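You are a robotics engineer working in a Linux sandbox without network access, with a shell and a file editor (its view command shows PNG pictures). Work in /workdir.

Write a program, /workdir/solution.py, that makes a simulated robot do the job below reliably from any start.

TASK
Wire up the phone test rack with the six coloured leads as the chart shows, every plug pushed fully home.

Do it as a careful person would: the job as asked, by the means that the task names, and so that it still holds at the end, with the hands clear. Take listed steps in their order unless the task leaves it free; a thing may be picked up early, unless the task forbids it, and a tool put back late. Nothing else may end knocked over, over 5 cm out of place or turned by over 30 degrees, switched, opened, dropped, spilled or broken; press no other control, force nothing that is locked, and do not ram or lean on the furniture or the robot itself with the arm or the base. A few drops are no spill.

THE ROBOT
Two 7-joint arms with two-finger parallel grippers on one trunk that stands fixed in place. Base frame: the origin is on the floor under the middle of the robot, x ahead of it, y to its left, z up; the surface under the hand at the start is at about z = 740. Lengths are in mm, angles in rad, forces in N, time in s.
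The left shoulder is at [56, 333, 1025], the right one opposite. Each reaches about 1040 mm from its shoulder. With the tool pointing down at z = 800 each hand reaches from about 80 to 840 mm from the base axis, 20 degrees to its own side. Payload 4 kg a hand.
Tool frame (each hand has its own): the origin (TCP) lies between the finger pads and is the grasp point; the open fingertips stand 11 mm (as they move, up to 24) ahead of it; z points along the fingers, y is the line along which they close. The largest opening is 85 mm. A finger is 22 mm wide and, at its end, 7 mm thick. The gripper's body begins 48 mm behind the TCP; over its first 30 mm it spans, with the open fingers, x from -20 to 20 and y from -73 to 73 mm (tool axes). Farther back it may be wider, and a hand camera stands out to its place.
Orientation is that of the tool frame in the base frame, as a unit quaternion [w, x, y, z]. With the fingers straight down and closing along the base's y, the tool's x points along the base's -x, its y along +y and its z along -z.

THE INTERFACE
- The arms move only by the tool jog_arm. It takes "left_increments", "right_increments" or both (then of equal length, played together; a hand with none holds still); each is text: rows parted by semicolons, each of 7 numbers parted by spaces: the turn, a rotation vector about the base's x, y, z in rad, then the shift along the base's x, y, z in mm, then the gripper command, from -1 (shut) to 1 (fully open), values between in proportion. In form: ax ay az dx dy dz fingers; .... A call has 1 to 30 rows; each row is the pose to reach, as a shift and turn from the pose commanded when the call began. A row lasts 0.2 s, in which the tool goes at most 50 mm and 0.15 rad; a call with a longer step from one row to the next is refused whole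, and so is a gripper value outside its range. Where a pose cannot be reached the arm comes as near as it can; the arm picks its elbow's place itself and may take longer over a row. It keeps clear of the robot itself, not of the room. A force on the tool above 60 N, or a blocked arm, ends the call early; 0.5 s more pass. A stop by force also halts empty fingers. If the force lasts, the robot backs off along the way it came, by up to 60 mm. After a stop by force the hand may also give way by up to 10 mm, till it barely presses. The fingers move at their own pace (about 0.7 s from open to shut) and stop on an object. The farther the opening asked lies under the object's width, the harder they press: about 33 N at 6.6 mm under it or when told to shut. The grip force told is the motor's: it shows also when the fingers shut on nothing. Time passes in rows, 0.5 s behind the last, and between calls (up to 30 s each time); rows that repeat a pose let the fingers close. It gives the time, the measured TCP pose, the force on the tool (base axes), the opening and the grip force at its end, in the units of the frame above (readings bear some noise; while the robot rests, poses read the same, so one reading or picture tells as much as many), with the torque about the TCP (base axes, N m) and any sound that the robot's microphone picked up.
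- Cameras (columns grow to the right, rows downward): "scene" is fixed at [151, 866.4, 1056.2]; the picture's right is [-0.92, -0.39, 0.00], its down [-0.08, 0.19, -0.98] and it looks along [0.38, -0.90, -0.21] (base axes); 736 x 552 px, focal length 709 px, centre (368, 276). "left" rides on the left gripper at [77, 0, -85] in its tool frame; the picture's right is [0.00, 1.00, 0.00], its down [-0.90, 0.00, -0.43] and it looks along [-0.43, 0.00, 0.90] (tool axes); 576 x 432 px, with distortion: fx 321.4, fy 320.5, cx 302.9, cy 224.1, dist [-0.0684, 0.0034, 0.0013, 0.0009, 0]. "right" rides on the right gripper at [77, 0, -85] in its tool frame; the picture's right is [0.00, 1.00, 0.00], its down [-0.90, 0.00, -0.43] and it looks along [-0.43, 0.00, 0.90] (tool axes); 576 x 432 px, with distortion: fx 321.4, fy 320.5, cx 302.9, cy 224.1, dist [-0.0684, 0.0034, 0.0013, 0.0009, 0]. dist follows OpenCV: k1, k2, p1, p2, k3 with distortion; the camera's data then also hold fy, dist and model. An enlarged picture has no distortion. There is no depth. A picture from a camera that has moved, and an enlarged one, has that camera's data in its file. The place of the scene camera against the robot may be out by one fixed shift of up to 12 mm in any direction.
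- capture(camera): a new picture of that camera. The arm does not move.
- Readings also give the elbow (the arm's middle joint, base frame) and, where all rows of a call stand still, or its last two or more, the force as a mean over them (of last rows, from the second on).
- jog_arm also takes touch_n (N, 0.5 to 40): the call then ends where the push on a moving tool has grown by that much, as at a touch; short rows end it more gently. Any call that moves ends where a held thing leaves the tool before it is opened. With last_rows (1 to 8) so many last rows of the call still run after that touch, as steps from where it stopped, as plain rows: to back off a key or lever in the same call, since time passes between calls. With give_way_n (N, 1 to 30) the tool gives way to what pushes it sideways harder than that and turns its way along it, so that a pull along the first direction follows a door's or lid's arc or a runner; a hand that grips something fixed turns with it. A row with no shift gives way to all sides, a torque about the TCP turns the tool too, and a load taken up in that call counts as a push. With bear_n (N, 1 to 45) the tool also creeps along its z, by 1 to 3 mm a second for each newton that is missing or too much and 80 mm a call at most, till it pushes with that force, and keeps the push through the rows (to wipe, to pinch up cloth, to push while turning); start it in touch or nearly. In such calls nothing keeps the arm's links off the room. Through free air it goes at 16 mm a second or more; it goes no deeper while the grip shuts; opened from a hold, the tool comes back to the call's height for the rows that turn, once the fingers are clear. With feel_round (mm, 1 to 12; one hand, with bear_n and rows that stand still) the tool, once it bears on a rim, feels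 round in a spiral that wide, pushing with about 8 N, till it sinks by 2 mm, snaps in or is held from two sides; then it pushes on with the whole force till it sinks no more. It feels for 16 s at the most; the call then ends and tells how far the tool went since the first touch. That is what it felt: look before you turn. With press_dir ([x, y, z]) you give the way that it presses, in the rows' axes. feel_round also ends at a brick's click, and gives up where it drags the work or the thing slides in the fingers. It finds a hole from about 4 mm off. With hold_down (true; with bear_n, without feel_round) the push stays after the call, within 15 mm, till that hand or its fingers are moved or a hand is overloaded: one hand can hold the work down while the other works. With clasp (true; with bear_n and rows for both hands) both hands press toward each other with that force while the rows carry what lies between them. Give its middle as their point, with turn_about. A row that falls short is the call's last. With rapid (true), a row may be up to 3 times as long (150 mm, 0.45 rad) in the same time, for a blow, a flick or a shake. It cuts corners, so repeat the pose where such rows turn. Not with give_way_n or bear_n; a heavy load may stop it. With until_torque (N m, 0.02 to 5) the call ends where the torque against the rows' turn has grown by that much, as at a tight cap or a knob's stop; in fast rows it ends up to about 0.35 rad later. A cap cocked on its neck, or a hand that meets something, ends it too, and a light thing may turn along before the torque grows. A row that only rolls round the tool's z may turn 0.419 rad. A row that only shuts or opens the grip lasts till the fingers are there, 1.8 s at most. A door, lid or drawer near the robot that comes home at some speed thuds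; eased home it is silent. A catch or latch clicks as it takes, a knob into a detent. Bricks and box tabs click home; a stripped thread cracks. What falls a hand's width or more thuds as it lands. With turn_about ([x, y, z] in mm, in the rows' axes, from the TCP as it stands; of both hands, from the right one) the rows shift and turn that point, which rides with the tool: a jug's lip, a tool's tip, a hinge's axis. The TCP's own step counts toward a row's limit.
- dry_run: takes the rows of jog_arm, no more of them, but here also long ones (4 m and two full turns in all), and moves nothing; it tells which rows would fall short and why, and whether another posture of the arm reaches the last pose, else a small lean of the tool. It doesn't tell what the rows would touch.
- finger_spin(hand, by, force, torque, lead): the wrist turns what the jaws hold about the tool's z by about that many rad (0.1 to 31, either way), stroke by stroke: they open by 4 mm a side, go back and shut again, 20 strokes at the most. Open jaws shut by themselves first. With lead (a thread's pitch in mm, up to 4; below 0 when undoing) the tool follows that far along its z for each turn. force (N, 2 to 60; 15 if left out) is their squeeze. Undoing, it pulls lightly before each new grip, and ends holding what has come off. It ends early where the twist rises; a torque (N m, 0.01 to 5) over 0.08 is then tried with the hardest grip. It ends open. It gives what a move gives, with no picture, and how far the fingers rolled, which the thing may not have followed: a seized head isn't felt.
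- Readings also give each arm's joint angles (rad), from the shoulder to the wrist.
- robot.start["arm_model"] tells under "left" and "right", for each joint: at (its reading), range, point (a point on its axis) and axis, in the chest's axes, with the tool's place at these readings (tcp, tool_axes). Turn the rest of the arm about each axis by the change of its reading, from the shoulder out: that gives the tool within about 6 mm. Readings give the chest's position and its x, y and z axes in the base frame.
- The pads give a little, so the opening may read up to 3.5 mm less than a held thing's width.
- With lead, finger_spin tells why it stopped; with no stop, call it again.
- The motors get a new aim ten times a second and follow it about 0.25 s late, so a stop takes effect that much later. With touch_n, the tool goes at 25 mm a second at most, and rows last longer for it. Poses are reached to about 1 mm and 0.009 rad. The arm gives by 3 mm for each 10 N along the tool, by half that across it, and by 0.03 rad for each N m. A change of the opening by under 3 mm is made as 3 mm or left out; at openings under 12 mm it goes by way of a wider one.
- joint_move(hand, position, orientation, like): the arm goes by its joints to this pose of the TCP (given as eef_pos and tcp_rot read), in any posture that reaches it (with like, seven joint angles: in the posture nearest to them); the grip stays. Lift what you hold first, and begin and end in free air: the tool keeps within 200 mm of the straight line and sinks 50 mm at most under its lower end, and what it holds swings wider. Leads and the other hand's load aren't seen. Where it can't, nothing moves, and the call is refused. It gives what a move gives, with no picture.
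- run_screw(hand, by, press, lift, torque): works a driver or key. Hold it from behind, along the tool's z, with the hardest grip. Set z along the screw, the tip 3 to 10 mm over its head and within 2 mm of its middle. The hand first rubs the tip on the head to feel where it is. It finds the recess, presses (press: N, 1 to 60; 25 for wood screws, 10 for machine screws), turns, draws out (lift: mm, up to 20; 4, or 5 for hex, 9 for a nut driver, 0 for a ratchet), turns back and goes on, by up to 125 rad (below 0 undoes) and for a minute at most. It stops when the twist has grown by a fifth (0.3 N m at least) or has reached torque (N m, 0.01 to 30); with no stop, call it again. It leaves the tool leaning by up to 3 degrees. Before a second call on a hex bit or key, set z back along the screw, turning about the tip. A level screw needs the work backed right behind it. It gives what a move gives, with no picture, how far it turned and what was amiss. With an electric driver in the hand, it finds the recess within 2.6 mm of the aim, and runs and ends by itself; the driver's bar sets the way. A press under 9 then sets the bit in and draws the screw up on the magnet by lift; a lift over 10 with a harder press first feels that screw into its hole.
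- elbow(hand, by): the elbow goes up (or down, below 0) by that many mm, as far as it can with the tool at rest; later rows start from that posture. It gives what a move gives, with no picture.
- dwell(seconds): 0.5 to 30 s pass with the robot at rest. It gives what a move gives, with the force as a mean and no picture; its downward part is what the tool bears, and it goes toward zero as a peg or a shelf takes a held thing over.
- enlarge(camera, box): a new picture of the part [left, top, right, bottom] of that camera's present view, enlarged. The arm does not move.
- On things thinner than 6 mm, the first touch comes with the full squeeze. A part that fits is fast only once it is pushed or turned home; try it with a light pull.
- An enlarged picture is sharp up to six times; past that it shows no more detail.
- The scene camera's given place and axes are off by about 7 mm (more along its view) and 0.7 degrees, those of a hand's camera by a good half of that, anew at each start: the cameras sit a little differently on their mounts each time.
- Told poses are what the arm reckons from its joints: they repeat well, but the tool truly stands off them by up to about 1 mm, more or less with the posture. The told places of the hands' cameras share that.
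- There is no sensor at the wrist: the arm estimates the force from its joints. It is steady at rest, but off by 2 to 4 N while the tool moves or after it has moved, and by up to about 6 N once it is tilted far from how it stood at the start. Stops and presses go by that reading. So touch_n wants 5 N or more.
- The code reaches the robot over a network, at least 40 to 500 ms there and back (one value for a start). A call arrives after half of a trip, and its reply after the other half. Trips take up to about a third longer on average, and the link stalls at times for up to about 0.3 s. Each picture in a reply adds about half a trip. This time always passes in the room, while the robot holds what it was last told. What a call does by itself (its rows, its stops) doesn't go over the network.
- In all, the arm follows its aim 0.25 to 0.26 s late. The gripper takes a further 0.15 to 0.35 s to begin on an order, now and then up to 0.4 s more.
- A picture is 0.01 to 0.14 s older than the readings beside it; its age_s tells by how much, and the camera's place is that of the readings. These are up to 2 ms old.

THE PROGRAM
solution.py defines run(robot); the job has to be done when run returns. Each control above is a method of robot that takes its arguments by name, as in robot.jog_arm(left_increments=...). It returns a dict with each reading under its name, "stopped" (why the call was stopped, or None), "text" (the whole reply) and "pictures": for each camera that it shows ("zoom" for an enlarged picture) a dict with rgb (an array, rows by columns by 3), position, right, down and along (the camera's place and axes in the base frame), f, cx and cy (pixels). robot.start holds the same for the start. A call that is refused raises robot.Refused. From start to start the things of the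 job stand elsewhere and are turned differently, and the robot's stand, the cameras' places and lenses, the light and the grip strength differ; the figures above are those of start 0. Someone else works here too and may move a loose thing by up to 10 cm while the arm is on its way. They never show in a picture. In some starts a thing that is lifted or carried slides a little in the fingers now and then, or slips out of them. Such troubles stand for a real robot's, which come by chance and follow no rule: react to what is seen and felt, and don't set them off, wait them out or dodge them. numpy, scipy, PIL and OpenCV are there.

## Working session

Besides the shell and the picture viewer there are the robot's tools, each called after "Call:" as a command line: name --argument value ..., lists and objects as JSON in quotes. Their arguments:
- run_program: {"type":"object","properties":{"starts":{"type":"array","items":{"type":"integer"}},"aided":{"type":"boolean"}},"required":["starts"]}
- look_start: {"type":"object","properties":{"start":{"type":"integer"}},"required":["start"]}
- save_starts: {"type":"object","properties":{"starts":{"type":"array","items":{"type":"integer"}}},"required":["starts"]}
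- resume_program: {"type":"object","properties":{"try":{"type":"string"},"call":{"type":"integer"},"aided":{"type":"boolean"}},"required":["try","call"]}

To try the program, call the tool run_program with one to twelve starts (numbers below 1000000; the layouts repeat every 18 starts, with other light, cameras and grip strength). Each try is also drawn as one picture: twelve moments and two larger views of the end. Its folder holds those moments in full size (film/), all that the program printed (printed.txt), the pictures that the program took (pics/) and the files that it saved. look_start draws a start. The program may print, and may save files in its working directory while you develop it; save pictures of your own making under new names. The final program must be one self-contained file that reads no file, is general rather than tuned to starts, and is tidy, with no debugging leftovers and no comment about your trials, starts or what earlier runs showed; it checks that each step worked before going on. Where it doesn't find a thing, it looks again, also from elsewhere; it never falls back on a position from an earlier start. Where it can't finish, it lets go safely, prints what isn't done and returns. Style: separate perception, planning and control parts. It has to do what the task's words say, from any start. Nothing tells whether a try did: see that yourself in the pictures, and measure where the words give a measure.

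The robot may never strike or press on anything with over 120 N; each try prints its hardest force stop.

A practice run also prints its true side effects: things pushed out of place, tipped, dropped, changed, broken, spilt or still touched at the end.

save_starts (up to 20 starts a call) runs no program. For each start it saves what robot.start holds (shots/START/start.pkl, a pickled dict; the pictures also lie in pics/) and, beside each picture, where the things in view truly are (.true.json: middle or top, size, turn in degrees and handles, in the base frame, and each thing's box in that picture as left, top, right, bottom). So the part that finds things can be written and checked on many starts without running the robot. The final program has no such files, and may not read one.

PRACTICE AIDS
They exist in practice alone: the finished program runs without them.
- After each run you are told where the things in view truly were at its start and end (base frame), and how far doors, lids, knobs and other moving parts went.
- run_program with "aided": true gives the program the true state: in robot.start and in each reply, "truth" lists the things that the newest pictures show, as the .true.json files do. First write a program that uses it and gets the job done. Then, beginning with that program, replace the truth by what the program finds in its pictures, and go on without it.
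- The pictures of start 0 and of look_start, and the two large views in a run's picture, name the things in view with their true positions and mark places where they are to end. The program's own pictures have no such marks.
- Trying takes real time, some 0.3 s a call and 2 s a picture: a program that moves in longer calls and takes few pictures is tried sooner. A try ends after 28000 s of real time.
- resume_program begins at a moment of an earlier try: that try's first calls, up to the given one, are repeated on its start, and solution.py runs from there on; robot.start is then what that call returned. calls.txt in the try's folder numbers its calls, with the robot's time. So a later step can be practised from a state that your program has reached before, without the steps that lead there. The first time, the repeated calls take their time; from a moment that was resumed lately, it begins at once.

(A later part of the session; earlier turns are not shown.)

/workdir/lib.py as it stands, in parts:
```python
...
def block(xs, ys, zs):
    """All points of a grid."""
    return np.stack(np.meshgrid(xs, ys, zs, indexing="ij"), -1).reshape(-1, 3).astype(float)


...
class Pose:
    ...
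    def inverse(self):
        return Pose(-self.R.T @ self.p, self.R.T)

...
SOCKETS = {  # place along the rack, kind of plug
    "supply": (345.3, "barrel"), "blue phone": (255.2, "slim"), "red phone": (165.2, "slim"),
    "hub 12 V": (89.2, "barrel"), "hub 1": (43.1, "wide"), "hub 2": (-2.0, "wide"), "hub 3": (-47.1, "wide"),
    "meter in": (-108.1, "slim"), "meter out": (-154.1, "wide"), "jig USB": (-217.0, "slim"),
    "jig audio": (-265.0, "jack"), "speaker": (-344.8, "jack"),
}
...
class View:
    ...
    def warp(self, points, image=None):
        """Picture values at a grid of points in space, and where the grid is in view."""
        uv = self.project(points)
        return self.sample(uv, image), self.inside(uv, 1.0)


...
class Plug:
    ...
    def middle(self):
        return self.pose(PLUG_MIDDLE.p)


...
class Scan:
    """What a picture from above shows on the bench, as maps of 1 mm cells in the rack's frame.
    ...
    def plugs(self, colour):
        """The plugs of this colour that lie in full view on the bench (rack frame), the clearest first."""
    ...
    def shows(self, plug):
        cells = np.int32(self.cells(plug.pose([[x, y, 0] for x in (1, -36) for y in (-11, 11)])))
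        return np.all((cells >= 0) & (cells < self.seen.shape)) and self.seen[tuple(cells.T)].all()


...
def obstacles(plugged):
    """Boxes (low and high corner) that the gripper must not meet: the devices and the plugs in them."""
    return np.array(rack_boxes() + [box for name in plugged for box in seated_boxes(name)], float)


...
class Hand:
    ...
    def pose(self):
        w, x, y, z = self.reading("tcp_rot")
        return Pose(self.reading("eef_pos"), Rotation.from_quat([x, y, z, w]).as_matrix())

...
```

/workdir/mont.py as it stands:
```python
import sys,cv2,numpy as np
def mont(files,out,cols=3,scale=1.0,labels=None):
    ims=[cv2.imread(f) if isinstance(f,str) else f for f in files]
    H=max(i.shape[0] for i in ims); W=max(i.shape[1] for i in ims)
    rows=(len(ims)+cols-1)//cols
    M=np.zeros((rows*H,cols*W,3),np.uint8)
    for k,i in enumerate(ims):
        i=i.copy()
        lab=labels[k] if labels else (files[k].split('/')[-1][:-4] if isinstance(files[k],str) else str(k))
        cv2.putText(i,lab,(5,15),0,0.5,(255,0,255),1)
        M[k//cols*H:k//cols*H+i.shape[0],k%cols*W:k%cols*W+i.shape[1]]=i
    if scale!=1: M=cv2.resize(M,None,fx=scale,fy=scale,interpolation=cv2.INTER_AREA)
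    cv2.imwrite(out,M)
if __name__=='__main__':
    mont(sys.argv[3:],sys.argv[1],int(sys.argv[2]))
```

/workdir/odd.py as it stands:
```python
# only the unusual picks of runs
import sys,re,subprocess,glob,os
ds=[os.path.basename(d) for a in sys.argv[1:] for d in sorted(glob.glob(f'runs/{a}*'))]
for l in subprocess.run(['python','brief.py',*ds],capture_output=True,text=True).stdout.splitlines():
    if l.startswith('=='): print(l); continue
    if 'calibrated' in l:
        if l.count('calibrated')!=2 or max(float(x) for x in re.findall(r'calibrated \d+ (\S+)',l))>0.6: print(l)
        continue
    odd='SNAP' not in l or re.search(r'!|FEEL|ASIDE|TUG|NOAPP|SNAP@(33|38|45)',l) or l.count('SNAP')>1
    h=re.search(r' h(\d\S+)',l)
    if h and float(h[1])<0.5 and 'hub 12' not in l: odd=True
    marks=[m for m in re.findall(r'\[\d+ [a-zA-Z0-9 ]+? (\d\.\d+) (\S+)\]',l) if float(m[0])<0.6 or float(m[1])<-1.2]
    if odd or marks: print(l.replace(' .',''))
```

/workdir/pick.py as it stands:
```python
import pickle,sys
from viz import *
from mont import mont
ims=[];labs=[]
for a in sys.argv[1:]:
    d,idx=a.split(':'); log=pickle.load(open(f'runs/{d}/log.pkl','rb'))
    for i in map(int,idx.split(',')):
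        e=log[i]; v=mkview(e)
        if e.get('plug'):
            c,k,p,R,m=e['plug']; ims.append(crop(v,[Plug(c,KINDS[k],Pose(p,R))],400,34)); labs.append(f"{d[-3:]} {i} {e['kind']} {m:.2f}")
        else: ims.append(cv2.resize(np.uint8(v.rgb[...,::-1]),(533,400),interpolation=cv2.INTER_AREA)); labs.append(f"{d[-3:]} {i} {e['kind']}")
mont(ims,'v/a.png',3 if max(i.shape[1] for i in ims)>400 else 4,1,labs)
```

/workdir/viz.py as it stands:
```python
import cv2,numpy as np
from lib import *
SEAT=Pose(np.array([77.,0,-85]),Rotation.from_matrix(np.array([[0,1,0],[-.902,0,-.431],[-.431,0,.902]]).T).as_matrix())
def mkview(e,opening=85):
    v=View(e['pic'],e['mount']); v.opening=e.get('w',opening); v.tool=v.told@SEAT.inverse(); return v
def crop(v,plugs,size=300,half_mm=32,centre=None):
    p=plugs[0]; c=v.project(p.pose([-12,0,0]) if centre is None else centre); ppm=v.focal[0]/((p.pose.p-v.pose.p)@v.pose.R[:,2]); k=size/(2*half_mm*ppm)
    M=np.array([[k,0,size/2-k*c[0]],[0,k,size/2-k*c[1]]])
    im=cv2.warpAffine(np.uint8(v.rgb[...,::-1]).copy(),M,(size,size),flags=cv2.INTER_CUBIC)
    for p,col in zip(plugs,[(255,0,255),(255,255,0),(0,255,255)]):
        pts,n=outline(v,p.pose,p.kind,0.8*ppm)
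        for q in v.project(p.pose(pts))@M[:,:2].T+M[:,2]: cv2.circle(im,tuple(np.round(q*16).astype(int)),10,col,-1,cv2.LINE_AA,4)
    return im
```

Call:
run_program --starts '[144,145,147,149]'

```text
start 144: the program ran to its end; ended at 958 s after 580 calls; force stops 1, the hardest at 70 N; side effects: none; picture: runs/023_start144/film.png
truly, at the start (base frame, mm): black lead middle [426.0, 354.0, 742.0]; black barrel plug middle [527.0, 396.0, 745.0], turned -81.0 degrees; black barrel plug middle [535.0, 345.0, 745.0], turned -81.0 degrees; blue lead middle [410.0, 207.0, 742.0]; blue slim plug middle [504.0, 259.0, 744.0], turned -75.0 degrees; blue wide plug middle [519.0, 209.0, 744.0], turned -75.0 degrees; red lead middle [368.0, 119.0, 742.0]; red slim plug middle [470.0, 154.0, 744.0], turned -86.0 degrees; red wide plug middle [475.0, 102.0, 744.0], turned -86.0 degrees; white lead middle [379.0, 4.0, 742.0]; white wide plug middle [472.0, 60.0, 744.0], turned -71.0 degrees; white slim plug middle [487.0, 10.0, 744.0], turned -75.0 degrees; yellow lead middle [388.0, -67.0, 742.0]; yellow wide plug middle [493.0, -38.0, 744.0], turned -87.0 degrees; yellow slim plug middle [493.0, -90.0, 744.0], turned -89.0 degrees; green lead middle [362.0, -200.0, 742.0]
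truly, at the end (base frame, mm): black lead middle [498.0, 274.0, 776.0]; black barrel plug middle [561.0, 431.0, 785.0], turned -87.0 degrees; black barrel plug middle [561.0, 175.0, 785.0], turned -88.0 degrees; blue lead middle [474.0, 240.0, 763.0]; blue slim plug middle [561.0, 342.0, 785.0], turned -90.0 degrees; blue wide plug middle [562.0, 130.0, 785.0], turned -90.0 degrees; red lead middle [468.0, 172.0, 760.0]; red slim plug middle [561.0, 252.0, 785.0], turned -89.0 degrees; red wide plug middle [562.0, 85.0, 785.0], turned -90.0 degrees; white lead middle [459.0, 8.0, 764.0]; white wide plug middle [562.0, 40.0, 785.0], turned -90.0 degrees; white slim plug middle [561.0, -21.0, 785.0], turned -90.0 degrees; yellow lead middle [459.0, -99.0, 764.0]; yellow wide plug middle [562.0, -67.0, 785.0], turned -90.0 degrees; yellow slim plug middle [561.0, -130.0, 785.0], turned -90.0 degrees; green lead middle [459.0, -219.0, 764.0]
All twelve plugs are home.

start 145: the program ran to its end; ended at 923 s after 569 calls; force stops 0; side effects: none; picture: runs/023_start145/film.png
truly, at the start (base frame, mm): black lead middle [363.0, 264.0, 742.0]; black barrel plug middle [467.0, 230.0, 745.0], turned -122.0 degrees; black barrel plug middle [440.0, 186.0, 745.0], turned -122.0 degrees; blue lead middle [451.0, 138.0, 742.0]; blue slim plug middle [556.0, 114.0, 744.0], turned -117.0 degrees; blue wide plug middle [533.0, 67.0, 744.0], turned -117.0 degrees; red lead middle [452.0, -3.0, 742.0]; red slim plug middle [560.0, 2.0, 744.0], turned -101.0 degrees; red wide plug middle [551.0, -49.0, 744.0], turned -101.0 degrees; white lead middle [459.0, -127.0, 742.0]; white wide plug middle [568.0, -124.0, 744.0], turned -102.0 degrees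; white slim plug middle [556.0, -175.0, 744.0], turned -102.0 degrees; yellow lead middle [399.0, -276.0, 742.0]; yellow wide plug middle [500.0, -238.0, 744.0], turned -83.0 degrees; yellow slim plug middle [505.0, -289.0, 744.0], turned -83.0 degrees; green lead middle [468.0, -327.0, 742.0]
truly, at the end (base frame, mm): black lead middle [531.0, 154.0, 769.0]; black barrel plug middle [612.0, 282.0, 785.0], turned -90.0 degrees; black barrel plug middle [612.0, 26.0, 785.0], turned -90.0 degrees; blue lead middle [523.0, 87.0, 763.0]; blue slim plug middle [611.0, 192.0, 785.0], turned -90.0 degrees; blue wide plug middle [612.0, -19.0, 785.0], turned -90.0 degrees; red lead middle [516.0, 18.0, 763.0]; red slim plug middle [611.0, 102.0, 785.0], turned -90.0 degrees; red wide plug middle [612.0, -65.0, 785.0], turned -90.0 degrees; white lead middle [509.0, -143.0, 764.0]; white wide plug middle [612.0, -110.0, 785.0], turned -90.0 degrees; white slim plug middle [611.0, -171.0, 785.0], turned -90.0 degrees; yellow lead middle [509.0, -247.0, 764.0]; yellow wide plug middle [612.0, -217.0, 785.0], turned -90.0 degrees; yellow slim plug middle [611.0, -280.0, 785.0], turned -90.0 degrees; green lead middle [513.0, -389.0, 764.0]
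All twelve plugs are home.

start 147: the program ran to its end; ended at 769 s after 553 calls; force stops 0; side effects: none; picture: runs/023_start147/film.png
truly, at the start (base frame, mm): black lead middle [319.0, 201.0, 742.0]; black barrel plug middle [426.0, 222.0, 745.0], turned -93.0 degrees; black barrel plug middle [424.0, 170.0, 745.0], turned -93.0 degrees; blue lead middle [260.0, 85.0, 743.0]; blue slim plug middle [358.0, 134.0, 744.0], turned -71.0 degrees; blue wide plug middle [365.0, 86.0, 745.0], turned -76.0 degrees; red lead middle [314.0, 34.0, 742.0]; red slim plug middle [422.0, 42.0, 744.0], turned -95.0 degrees; red wide plug middle [413.0, -8.0, 744.0], turned -100.0 degrees; white lead middle [334.0, -135.0, 742.0]; white wide plug middle [438.0, -105.0, 744.0], turned -88.0 degrees; white slim plug middle [439.0, -157.0, 744.0], turned -88.0 degrees; yellow lead middle [255.0, -215.0, 742.0]; yellow wide plug middle [356.0, -175.0, 744.0], turned -82.0 degrees; yellow slim plug middle [362.0, -227.0, 744.0], turned -82.0 degrees; green lead middle [258.0, -353.0, 742.0]
truly, at the end (base frame, mm): black lead middle [381.0, 153.0, 768.0]; black barrel plug middle [461.0, 282.0, 785.0], turned -89.0 degrees; black barrel plug middle [462.0, 26.0, 785.0], turned -90.0 degrees; blue lead middle [373.0, 85.0, 765.0]; blue slim plug middle [461.0, 192.0, 785.0], turned -90.0 degrees; blue wide plug middle [462.0, -20.0, 785.0], turned -90.0 degrees; red lead middle [366.0, 19.0, 763.0]; red slim plug middle [461.0, 102.0, 785.0], turned -90.0 degrees; red wide plug middle [462.0, -65.0, 785.0], turned -90.0 degrees; white lead middle [359.0, -139.0, 764.0]; white wide plug middle [462.0, -110.0, 785.0], turned -90.0 degrees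; white slim plug middle [461.0, -171.0, 785.0], turned -90.0 degrees; yellow lead middle [359.0, -249.0, 764.0]; yellow wide plug middle [462.0, -217.0, 785.0], turned -90.0 degrees; yellow slim plug middle [461.0, -280.0, 785.0], turned -90.0 degrees; green lead middle [359.0, -367.0, 764.0]
All twelve plugs are home.

start 149: the program ran to its end; ended at 724 s after 496 calls; force stops 0; side effects: none; picture: runs/023_start149/film.png
truly, at the start (base frame, mm): black lead middle [416.0, 88.0, 742.0]; black barrel plug middle [495.0, 163.0, 745.0], turned -60.0 degrees; black barrel plug middle [521.0, 118.0, 745.0], turned -60.0 degrees; blue lead middle [472.0, -21.0, 744.0]; blue slim plug middle [552.0, 50.0, 744.0], turned -64.0 degrees; blue wide plug middle [578.0, 5.0, 745.0], turned -62.0 degrees; red lead middle [482.0, -26.0, 743.0]; red slim plug middle [586.0, -54.0, 744.0], turned -119.0 degrees; red wide plug middle [562.0, -100.0, 744.0], turned -118.0 degrees; white lead middle [446.0, -158.0, 742.0]; white wide plug middle [554.0, -149.0, 744.0], turned -99.0 degrees; white slim plug middle [545.0, -200.0, 744.0], turned -99.0 degrees; yellow lead middle [471.0, -237.0, 742.0]; yellow wide plug middle [579.0, -253.0, 744.0], turned -112.0 degrees; yellow slim plug middle [558.0, -301.0, 744.0], turned -112.0 degrees; green lead middle [383.0, -398.0, 742.0]
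truly, at the end (base frame, mm): black lead middle [532.0, 104.0, 767.0]; black barrel plug middle [612.0, 232.0, 784.0], turned -89.0 degrees; black barrel plug middle [612.0, -24.0, 785.0], turned -90.0 degrees; blue lead middle [523.0, 36.0, 763.0]; blue slim plug middle [611.0, 142.0, 785.0], turned -90.0 degrees; blue wide plug middle [612.0, -70.0, 785.0], turned -90.0 degrees; red lead middle [516.0, -32.0, 763.0]; red slim plug middle [611.0, 52.0, 785.0], turned -90.0 degrees; red wide plug middle [612.0, -115.0, 785.0], turned -90.0 degrees; white lead middle [509.0, -189.0, 764.0]; white wide plug middle [612.0, -160.0, 785.0], turned -90.0 degrees; white slim plug middle [611.0, -221.0, 785.0], turned -90.0 degrees; yellow lead middle [509.0, -300.0, 763.0]; yellow wide plug middle [612.0, -267.0, 785.0], turned -90.0 degrees; yellow slim plug middle [611.0, -330.0, 784.0], turned -90.0 degrees; green lead middle [509.0, -417.0, 764.0]
All twelve plugs are home.
```

```bash
cd /workdir && python odd.py 023 | grep -v -E "\* DROP [0-9.]+( s[0-9]+)+$" | cut -c1-330; grep -c DROP runs/023*/dbg.txt; grep -n -i "force" runs/023_start144/trace.txt | cut -c1-260
```

```text
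== 023_start144
green jig audio 1.0 [ -97.8 -234.8 -40.5] [-0.2 -0.3 42.4] 120.0 r | n8:1.0 t8.7/-0.27 * DROP 0.3 !thud None s9
yellow jig USB 1.0 [ -67.3 -176.4 -40.8] [ 0.2 -0.2 0.5] 228.7 r | n16:0.99 t12.5/-0.04 * DROP 1.0 !thud None s17 s18 s19
yellow meter out 1.0 [ -68. -121.4 -40.4] [ 0.1 -0.2 20.2] 266.6 r | n20:0.99 t16.0/-0.05 * DROP 0.6 !thud None s21 s22 s23
black supply 1.0 [-35.2 310.8 -39.6] [ 0.1 -0.2 8.9] 508.3 l | n40:0.96 t10.6/0.27 * DROP 0.3 !thud None s41
red red phone 1.0 [-89.3 71.4 -40.8] [-0. -0.2 18.7] 533.5 l | n42:0.99 t12.5/0.48 * DROP 0.3 !thud None s43
blue hub 1 1.0 [-43.6 125.1 -40.4] [-0. -0.1 15. ] 558.9 l | off[0, 8] n44:0.98 t0.0/7.98 s45
blue hub 1 1.0 [-46.1 140.3 -40.5] [ 0.1 -0. 19.1] 580.5 l | * TUG [-81. 128. -43.] 0.0 False [0. 0. 0.] t6.1/-0.16 ASIDE [-66. 136.4 -40.4] rpy [0. 0. 0.] s46
blue blue phone 1.0 [-57.3 175.2 -40.9] [-0. -0.1 13.2] 685.0 l | n53:0.99 t12.5/0.08 * DROP 0.3 !thud None s54
blue hub 1 1.0 [-56.2 130.8 -40.5] [ -0. -0. -27.7] 747.5 l | off[8, 4] n58:1.0 t16.0/0.18 * DROP 0.0 !thud None s59
blue hub 1 0.97 [-37.5 108.2 -40.3] [ -0. -0.1 -39.6] 773.6 l | off[4, 0] n60:1.0 t16.0/5.58 ASIDE [-59. 52.9 -40.4] rpy [0. 0. 0.] !None  the arm was blocked; the commanded pose is n s61
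blue hub 1 0.79 [-26.2 127.1 -40.4] [ 0.1 0. -32.9] 840.8 l |NOAPPROACH * TUG [-57. 147. -43.] 0.6 False [-4. -8. 0.] t0.0/1.33 s66
blue hub 1 1.0 [-19. 128.8 -40.4] [ 0.1 -0.4 -25.2] 864.8 l |NOAPPROACH * TUG [-52. 144. -43.] 0.6 False [-4. -8. 0.] t2.3/-0.17 ASIDE [-59. 42.9 -40.4] rpy [0. 0. 0.] !None  the force on the tool passed its limit at 70 s67 s68
== 023_start145
green jig audio 0.93 [ -30.2 -247.3 -40.5] [ 0. -0.1 9.6] 117.9 r | n8:0.99 t8.8/0.23 * DROP 1.0 !thud None s9 s10
white meter in 0.9 [ -55. -113.5 -41. ] [ 0.1 -0.1 -12.3] 187.6 r | n15:1.0 t12.5/-0.24 * DROP 0.0 !thud None s16
blue blue phone 1.0 [-55.8 170.9 -40.9] [ -0.4 -0.1 -26.8] 295.4 l | n23:1.0 t12.5/0.26 * DROP 0.0 !thud None s24
black supply 1.0 [-146.6 287.6 -39.6] [ 0.1 -0.3 -31.1] 365.4 l | n28:0.97 t10.9/0.25 * DROP 0.6 !thud None s29
red red phone 0.95 [-48.9 65. -40.9] [0.1 0.2 2.8] 478.6 l | n36:1.0 t12.5/-0.54 * DROP 0.3 !thud None s37
red red phone 0.98 [ -6.3 38.7 -41. ] [ -0.1 0.3 -10.1] 550.5 l | lean0.6 INDIRECT n43:1.0 t12.5/0.23 ASIDE [-59. 20.4 -40.8] rpy [0. 0. 0.] s44 s45 s46
blue hub 1 0.95 [-79.5 123.2 -40.4] [ 0. -0.4 -36.4] 664.9 l | off[4, -12] n54:0.87 t16.1/-0.14 * DROP 0.6 !thud None s55 s56
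black hub 12 V 0.98 [-183.2 228.3 -39.5] [ -0. 0. -83.] 740.4 l | n60:0.77 t10.9/0.05 * DROP 0.0 !thud None s61 [65 hub 12 V 0.08 -1.7] s74 s75 s76 s77 s78 s79 s80 s81 s82 s83 s84 s85 s86 s87 s88 s89
black hub 12 V 1.0 [-186. 213.2 -39.5] [ -0. -0.1 -89.6] 856.1 l | n90:0.77 t10.9/0.05 h0.4 e4.9 SNAP@17(0.5) [95 hub 12 V 0.58 0.]
== 023_start147
green speaker 1.0 [ -95.4 -294. -40.6] [ 0. -0.1 10.2] 73.4 r | lean0.0 INDIRECT n5:1.0 t8.8/-0.54 ASIDE [ -80. -324.8 -40.5] rpy [0. 0. 0.] s6
white meter in 0.98 [-22.1 -93.1 -41. ] [-0.1 -0.1 2.6] 226.3 r | n19:1.0 t12.5/-0.39 * DROP 1.0 !thud None s20
red hub 2 1.0 [-49.7 53. -40.5] [ -0. -0. -10.1] 306.3 r | n26:1.0 t16.0/-0.5 * DROP 0.6 !thud None s27 s28
black supply 1.0 [-34.9 284.5 -39.6] [ 0. -0.3 -2.9] 366.8 l | n32:0.99 t10.8/-0.49 * DROP 0.3 !thud None s33 s34
red red phone 1.0 [-36.6 106. -40.9] [-0. -0.2 13.2] 467.9 l | n41:1.0 t12.5/-0.58 * DROP 0.3 !thud None s42 s43
black hub 12 V 1.0 [-38.1 230.5 -39.6] [ -0. -0.2 -17. ] 557.7 l | n50:0.99 t10.8/0.21 * DROP 0.0 !thud None s51
blue blue phone 1.0 [-29.7 253.1 -40.9] [ 0.1 -0.1 48.4] 644.5 l | n58:1.0 t12.5/-0.58 h0.91 e3.8 SNAP@17(0.7) [64 hub 1 0.94 -1.] [66 hub 3 0.75 -0.9] [67 meter in 0.41 -9.4] s72 s73
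white meter in 0.96 [ -7.2 -114.7 -41. ] [ -0.3 -0. -10.5] 693.1 r | lean0.45 INDIRECT n74:1.0 t12.5/-0.61 ASIDE [-59. -71.4 -40.8] rpy [0. 0. 0.] s75
== 023_start149
green speaker 1.0 [-129.1 -331.5 -40.6] [ 0. -0.1 -9.9] 83.5 r | n5:1.0 t8.7/0.08 * DROP 0.3 !thud None s6
yellow jig USB 1.0 [ -52.8 -192.7 -40.9] [ 0.1 -0.1 -22.2] 140.0 r | n10:1.0 t12.3/-0.49 * DROP 0.3 !thud None s11 s12
yellow meter out 1.0 [ -33.2 -144. -40.5] [ -0.1 0. -19.2] 165.7 r | n13:1.0 t16.0/0.2 * DROP 1.0 !thud None s14
red hub 2 1.0 [-50.2 7. -40.4] [ -0.2 -0.6 -28.5] 299.8 r | n25:1.0 t16.0/-0.4 * DROP 1.0 !thud None s26
black supply 1.0 [-118.2 282. -39.6] [ 0.1 -0.2 29.8] 397.4 l | n33:0.99 t10.9/0.13 * DROP 0.3 !thud None s34
red red phone 1.0 [-25.4 52.3 -41.1] [ 1.7 0.3 -30.5] 461.1 l | n38:1.0 t12.3/0.35 * DROP 1.0 !thud None s39 s40 s41
blue blue phone 0.99 [-58.7 168.5 -40.9] [ 0.4 -0. 24.4] 534.0 l | n45:1.0 t12.3/0.55 * DROP 0.6 !thud None s46
runs/023_start144/dbg.txt:8
runs/023_start145/dbg.txt:7
runs/023_start147/dbg.txt:8
runs/023_start149/dbg.txt:7
69:176 #12 r jog_a [ -26. -345.   22.] z [ 0.3   0.   -0.96] yaw 0 [ 0.07  0.61 -0.15  1.99 -2.62 -0.28 -0.68] [-273. -406.  584.] 8.7 [-1.  1.  0.] stopped in row 9 (right hand): the force on the tool changed by as much as was asked; the 
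149:329 #26 r jog_a [ -26. -217.   23.] z [ 0.3  -0.   -0.95] yaw -1 [ 0.13  0.73 -0.5   1.84 -2.15 -0.57 -1.33] [-237. -386.  555.] 12.5 [-3. -1.  2.] stopped in row 6 (right hand): the force on the tool changed by as much as was asked; the 
170:366 #29 r jog_a [ -29. -153.   23.] z [ 0.29 -0.   -0.96] yaw 0 [ 0.27  0.78 -0.51  1.73 -2.2  -0.66 -1.36] [-228. -346.  542.] 16.0 [-2. -0.  2.] stopped in row 6 (right hand): the force on the tool changed by as much as was asked; the 
218:457 #36 l jog_a [-26. -47.  22.] z [ 0.3   0.   -0.95] yaw 0 [ 0.36  0.79 -0.44  1.68 -2.26 -0.66 -1.33] [-234.  144.  538.] 16.0 [-1.  1.  1.] stopped in row 7 (left hand): the force on the tool changed by as much as was asked; the c
239:494 #39 l jog_a [-27.  -2.  22.] z [ 0.29  0.   -0.96] yaw 0 [ 0.28  0.75 -0.43  1.76 -2.27 -0.6  -1.27] [-239.  171.  550.] 16.0 [ 1. -1.  0.] stopped in row 6 (left hand): the force on the tool changed by as much as was asked; the c
281:571 #45 l jog_a [-63. 121. -10.] z [ 0.29  0.07 -0.96] yaw 15 [ 0.16  0.7  -0.32  2.04 -1.98 -0.41 -1.71] [-248.  206.  563.] 21.3 [1. 0. 3.] stopped in row 4 (left hand): the force on the tool changed by as much as was asked; the c
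315:632 #49 l jog_a [-26. 345.  23.] z [ 0.28  0.   -0.96] yaw 0 [-0.73  0.75 -0.71  1.94 -2.15 -0.48 -0.63] [-306.  437.  550.] 10.6 [1. 0. 1.] stopped in row 7 (left hand): the force on the tool changed by as much as was asked; the c
373:735 #57 l jog_a [-26. 255.  23.] z [ 0.3  -0.   -0.95] yaw 0 [-0.44  0.69 -0.59  2.   -2.1  -0.41 -0.93] [-278.  362.  567.] 12.5 [ 1. -0. -0.] stopped in row 5 (left hand): the force on the tool changed by as much as was asked; the c
402:785 #61 l jog_a [-54. 122. -13.] z [ 0.23 -0.19 -0.95] yaw -39 [-0.3   0.81 -0.68  2.02 -2.02 -0.35 -0.5 ] [-228.  340.  534.] 21.3 [1. 1. 3.] stopped in row 3 (left hand): the force on the tool changed by as much as was asked; the c
406:793 #61 l jog_a [-72.  78.  -1.] z [ 0.3   0.06 -0.95] yaw 3 [ 0.31  0.67 -0.24  2.03 -2.09 -0.4  -1.5 ] [-265.  168.  571.] 16.0 [3. 4. 2.] stopped in row 3 (left hand): the force on the tool changed by as much as was asked; the c
424:828 #64 l jog_a [-23. 165.  25.] z [ 0.28  0.   -0.96] yaw 0 [-0.15  0.68 -0.5   1.94 -2.21 -0.47 -1.02] [-256.  289.  569.] 12.5 [-0. -0.  1.] stopped in row 5 (left hand): the force on the tool changed by as much as was asked; the c
454:883 #67 l jog_a [-96.  86.  -8.] z [ 0.56  0.06 -0.83] yaw 4 [ 1.11  0.8   0.68  2.37 -3.01  0.35 -0.9 ] [-371.  -27.  530.] 1.9 [ 9. 16.  3.] stopped in row 2 (left hand): the force on the tool passed its limit at 70 N (the readings
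455:885 #67 l jog_a [-95.  89.  -8.] z [ 0.56  0.07 -0.82] yaw 4 [ 1.12  0.81  0.69  2.37 -3.    0.35 -0.92] [-372.  -31.  528.] 2.3 [4. 7. 2.] stopped in row 3 (left hand): the force on the tool changed by as much as was asked; the c
474:922 #71 l jog_a [-26.  43.  23.] z [ 0.3   0.01 -0.95] yaw 0 [ 0.23  0.7  -0.37  1.84 -2.28 -0.51 -1.22] [-250.  188.  563.] 16.0 [ 2. -0.  0.] stopped in row 6 (left hand): the force on the tool changed by as much as was asked; the c
```

```bash
cd /workdir && sed -n '402,408p;449,458p' runs/023_start144/trace.txt | cut -c1-210; python pick.py 023_start144:59,61,65,66,67,68 023_start145:61,76,89
```

```text
785 #61 l jog_a [-54. 122. -13.] z [ 0.23 -0.19 -0.95] yaw -39 [-0.3   0.81 -0.68  2.02 -2.02 -0.35 -0.5 ] [-228.  340.  534.] 21.3 [1. 1. 3.] stopped in row 3 (left hand): the force on the tool changed by as m
787 #61 l jog_a [-53. 122. -13.] z [ 0.23 -0.19 -0.95] yaw -39 [-0.3   0.81 -0.68  2.02 -2.02 -0.35 -0.5 ] [-228.  340.  534.] 16.0 [1. 0. 3.] 
790 #61 l jog_a [-72.  72.   2.] z [ 0.3   0.03 -0.95] yaw 2 [ 0.29  0.66 -0.27  2.03 -2.1  -0.39 -1.47] [-265.  176.  573.] 16.0 [12. 26.  2.] 
792 #61 l jog_a [-74.  78.  -0.] z [ 0.3   0.07 -0.95] yaw 3 [ 0.31  0.67 -0.25  2.02 -2.1  -0.42 -1.49] [-265.  169.  571.] 16.0 [ 4. 10.  2.] stopped in row 3 (left hand): the arm was blocked; the commanded p
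793 #61 l jog_a [-72.  78.  -1.] z [ 0.3   0.06 -0.95] yaw 3 [ 0.31  0.67 -0.24  2.03 -2.09 -0.4  -1.5 ] [-265.  168.  571.] 16.0 [3. 4. 2.] stopped in row 3 (left hand): the force on the tool changed by as muc
796 #61 l jog_a [-71.  82.  -0.] z [ 0.3   0.07 -0.95] yaw 3 [ 0.31  0.67 -0.24  2.03 -2.09 -0.4  -1.49] [-264.  169.  571.] 25.1 [2. 3. 2.] 
797 #61 l jog_a [-74.  76.  62.] z [ 0.3   0.06 -0.95] yaw 2 [ 0.19  0.55 -0.42  1.98 -2.28 -0.57 -1.28] [-297.  207.  600.] 25.5 [ 1. -0.  1.] 
875 #67 l jog_a [-65. 151. -13.] z [ 0.51 -0.24 -0.82] yaw -26 [ 0.28  0.73  0.29  2.39 -2.51  0.66 -0.3 ] [-239.  171.  551.] 14.1 [ 0. -0.  2.] 
876 #67 l jog_a [-66. 151. -18.] z [ 0.51 -0.24 -0.82] yaw -25 [ 0.27  0.75  0.29  2.39 -2.52  0.69 -0.31] [-233.  171.  546.] 14.1 [2. 0. 3.] 
878 #67 l jog_a [-66. 151. -18.] z [ 0.51 -0.24 -0.83] yaw -25 [ 0.28  0.75  0.29  2.39 -2.52  0.67 -0.31] [-235.  170.  546.] 14.1 [1. 1. 5.] 
879 #67 l jog_a [-66. 151. -18.] z [ 0.51 -0.24 -0.83] yaw -25 [ 0.27  0.75  0.29  2.39 -2.52  0.68 -0.31] [-235.  170.  546.] 2.3 [-0.  1.  6.] 
882 #67 l jog_a [-98.  77.  -9.] z [ 0.56  0.04 -0.83] yaw 3 [ 1.11  0.8   0.66  2.37 -3.03  0.36 -0.88] [-373.  -27.  530.] 1.9 [28. 49.  5.] 
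883 #67 l jog_a [-96.  86.  -8.] z [ 0.56  0.06 -0.83] yaw 4 [ 1.11  0.8   0.68  2.37 -3.01  0.35 -0.9 ] [-371.  -27.  530.] 1.9 [ 9. 16.  3.] stopped in row 2 (left hand): the force on the tool passed its limi
885 #67 l jog_a [-95.  89.  -8.] z [ 0.56  0.07 -0.82] yaw 4 [ 1.12  0.81  0.69  2.37 -3.    0.35 -0.92] [-372.  -31.  528.] 2.3 [4. 7. 2.] stopped in row 3 (left hand): the force on the tool changed by as much
888 #67 l jog_a [-92.  96.  -7.] z [ 0.57  0.08 -0.82] yaw 5 [ 1.11  0.81  0.7   2.37 -3.    0.36 -0.92] [-369.  -30.  526.] 24.7 [5. 7. 2.] 
890 #67 l jog_a [-96.  84.  59.] z [ 0.56  0.06 -0.82] yaw 4 [ 1.23  0.61  0.83  2.33 -2.69  0.13 -1.13] [-425.   15.  582.] 26.2 [ 0. -0.  1.] 
893 #67 l jog_a [-17.  43. 134.] z [-0.24  0.   -0.97] yaw 0 [ 0.08  0.9  -0.62  1.05 -2.79 -1.53 -0.61] [-188.  225.  506.] 85.1 [-1. -0.  2.] 
```

View /workdir/v/a.png

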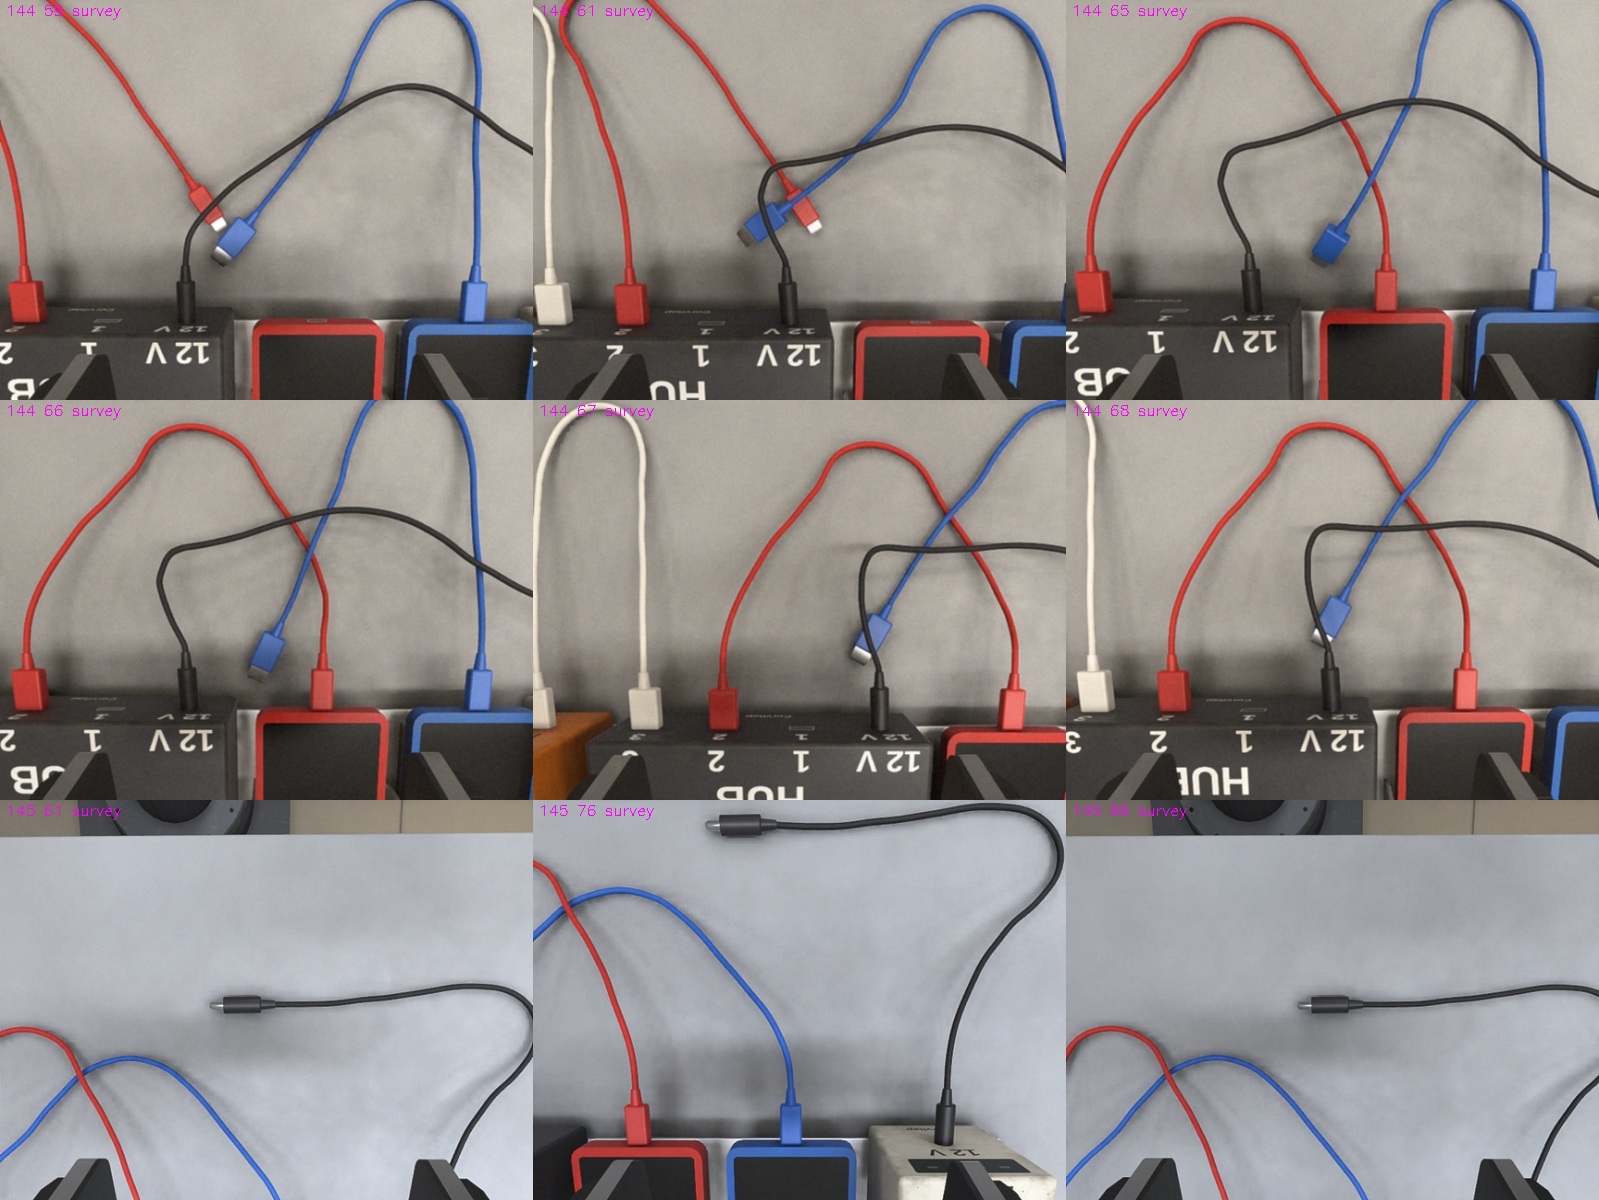

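```bash
cd /workdir && cat > t16.py <<'E'
import pickle,sys
from viz import *
import lib
log=pickle.load(open('runs/023_start145/log.pkl','rb')); ims=[]
for i in (61,76,89):
    e=log[i]; v=mkview(e); rack=Pose(*e['rack']); s=Scan(v,rack,obstacles([n for n in SOCKETS if n!='hub 12 V']))
    calls=[]; f=lib.fit_plug
    def g(*a,**k):
        r=f(*a,**k); calls.append(r); return r
    lib.fit_plug=g; r=s.plugs('black'); lib.fit_plug=f
    print(i,len(calls),[(round(p.match,2),*p.middle[:2].round().tolist(),round(np.degrees(p.pose.yaw)),bool(s.shows(p))) for p in sorted(calls,key=lambda p:-p.match)[:4]],len(r))
    ims.append(np.uint8(255*np.dstack([s.layers['black'],cv2.GaussianBlur(np.float32(s.layers['black']),(0,0),3.0)>0.6,0.3*s.seen])))
cv2.imwrite('v/a.png',np.hstack(ims))
E
python t16.py
```

```text
61 40 [(0.45, -292.0, 243.0, 89, True), (0.45, -292.0, 243.0, 90, True), (0.4, -293.0, 144.0, -90, True), (0.33, -293.0, 138.0, -90, True)] 0
76 10 [(0.8, -185.0, 226.0, -89, True), (0.8, -185.0, 226.0, -89, True), (0.79, -185.0, 226.0, -89, True), (0.79, -185.0, 226.0, -89, True)] 1
89 40 [(1.0, -186.0, 225.0, -90, True), (1.0, -186.0, 225.0, -90, True), (0.48, -292.0, 233.0, 90, True), (0.48, -292.0, 233.0, 90, True)] 1
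```

View /workdir/v/a.png

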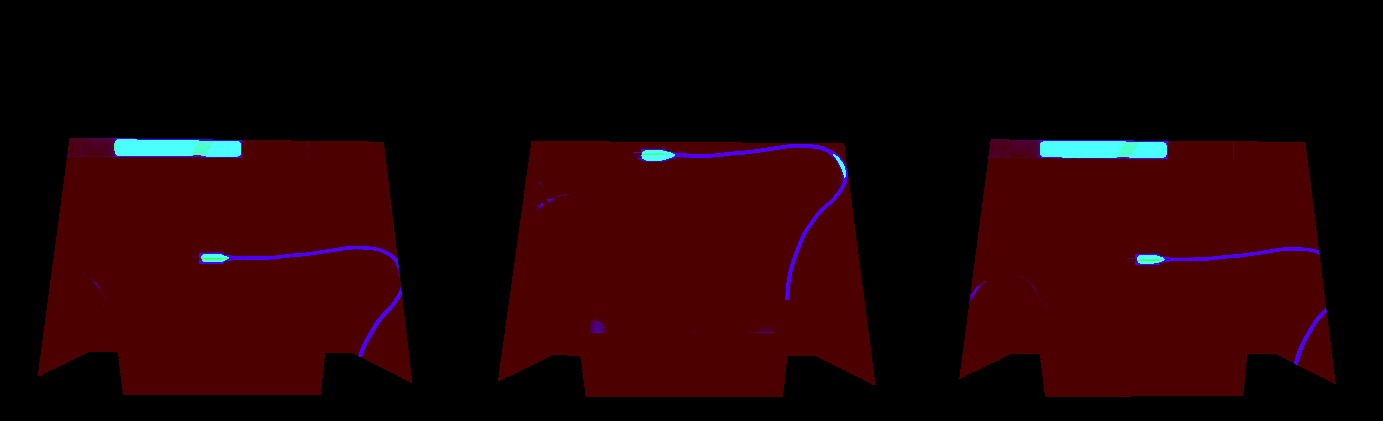

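```bash
cd /workdir && cat > t17.py <<'E'
import pickle,sys,glob
from viz import *
for d in sorted(glob.glob('runs/02[0-3]_*'))[::2]:
    log=pickle.load(open(f'{d}/log.pkl','rb')); out=[]
    for i,e in enumerate(log):
        if e['kind']!='survey': continue
        v=mkview(e); rack=Pose(*e['rack']); eye=rack.inverse()(v.pose.p)
        xs=np.arange(-400,-200.); P=rack(block(xs,eye[1]+np.arange(-60,61,4),[-45]).reshape(len(xs),-1,3)); im,seen=v.warp(P)
        prof=np.median(im.mean(2),1); ok=seen.all(1)
        if ok.sum()<10: continue
        dd=np.diff(prof)*ok[1:]*ok[:-1]; k=dd.argmax()
        if dd[k]>12: out.append(int(xs[k]))
    print(d[5:],rack.p.round(),out[:6])
E
python t17.py
```

```text
020_start120 [574. -63. 785.] []
020_start122 [674. -13. 784.] [-289, -289]
020_start124 [524.  37. 784.] []
021_start117 [624. -63. 785.] [-289, -289]
021_start124 [524.  37. 784.] []
021_start130 [574. -63. 785.] []
022_start126 [574.  87. 784.] []
022_start129 [474. -62. 785.] []
022_start133 [574.  37. 785.] []
022_start135 [623. -63. 785.] [-290, -290, -290]
022_start137 [573. -13. 785.] []
022_start140 [675. -13. 785.] [-289, -289]
023_start144 [573.  87. 785.] []
023_start147 [474. -63. 785.] []
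```

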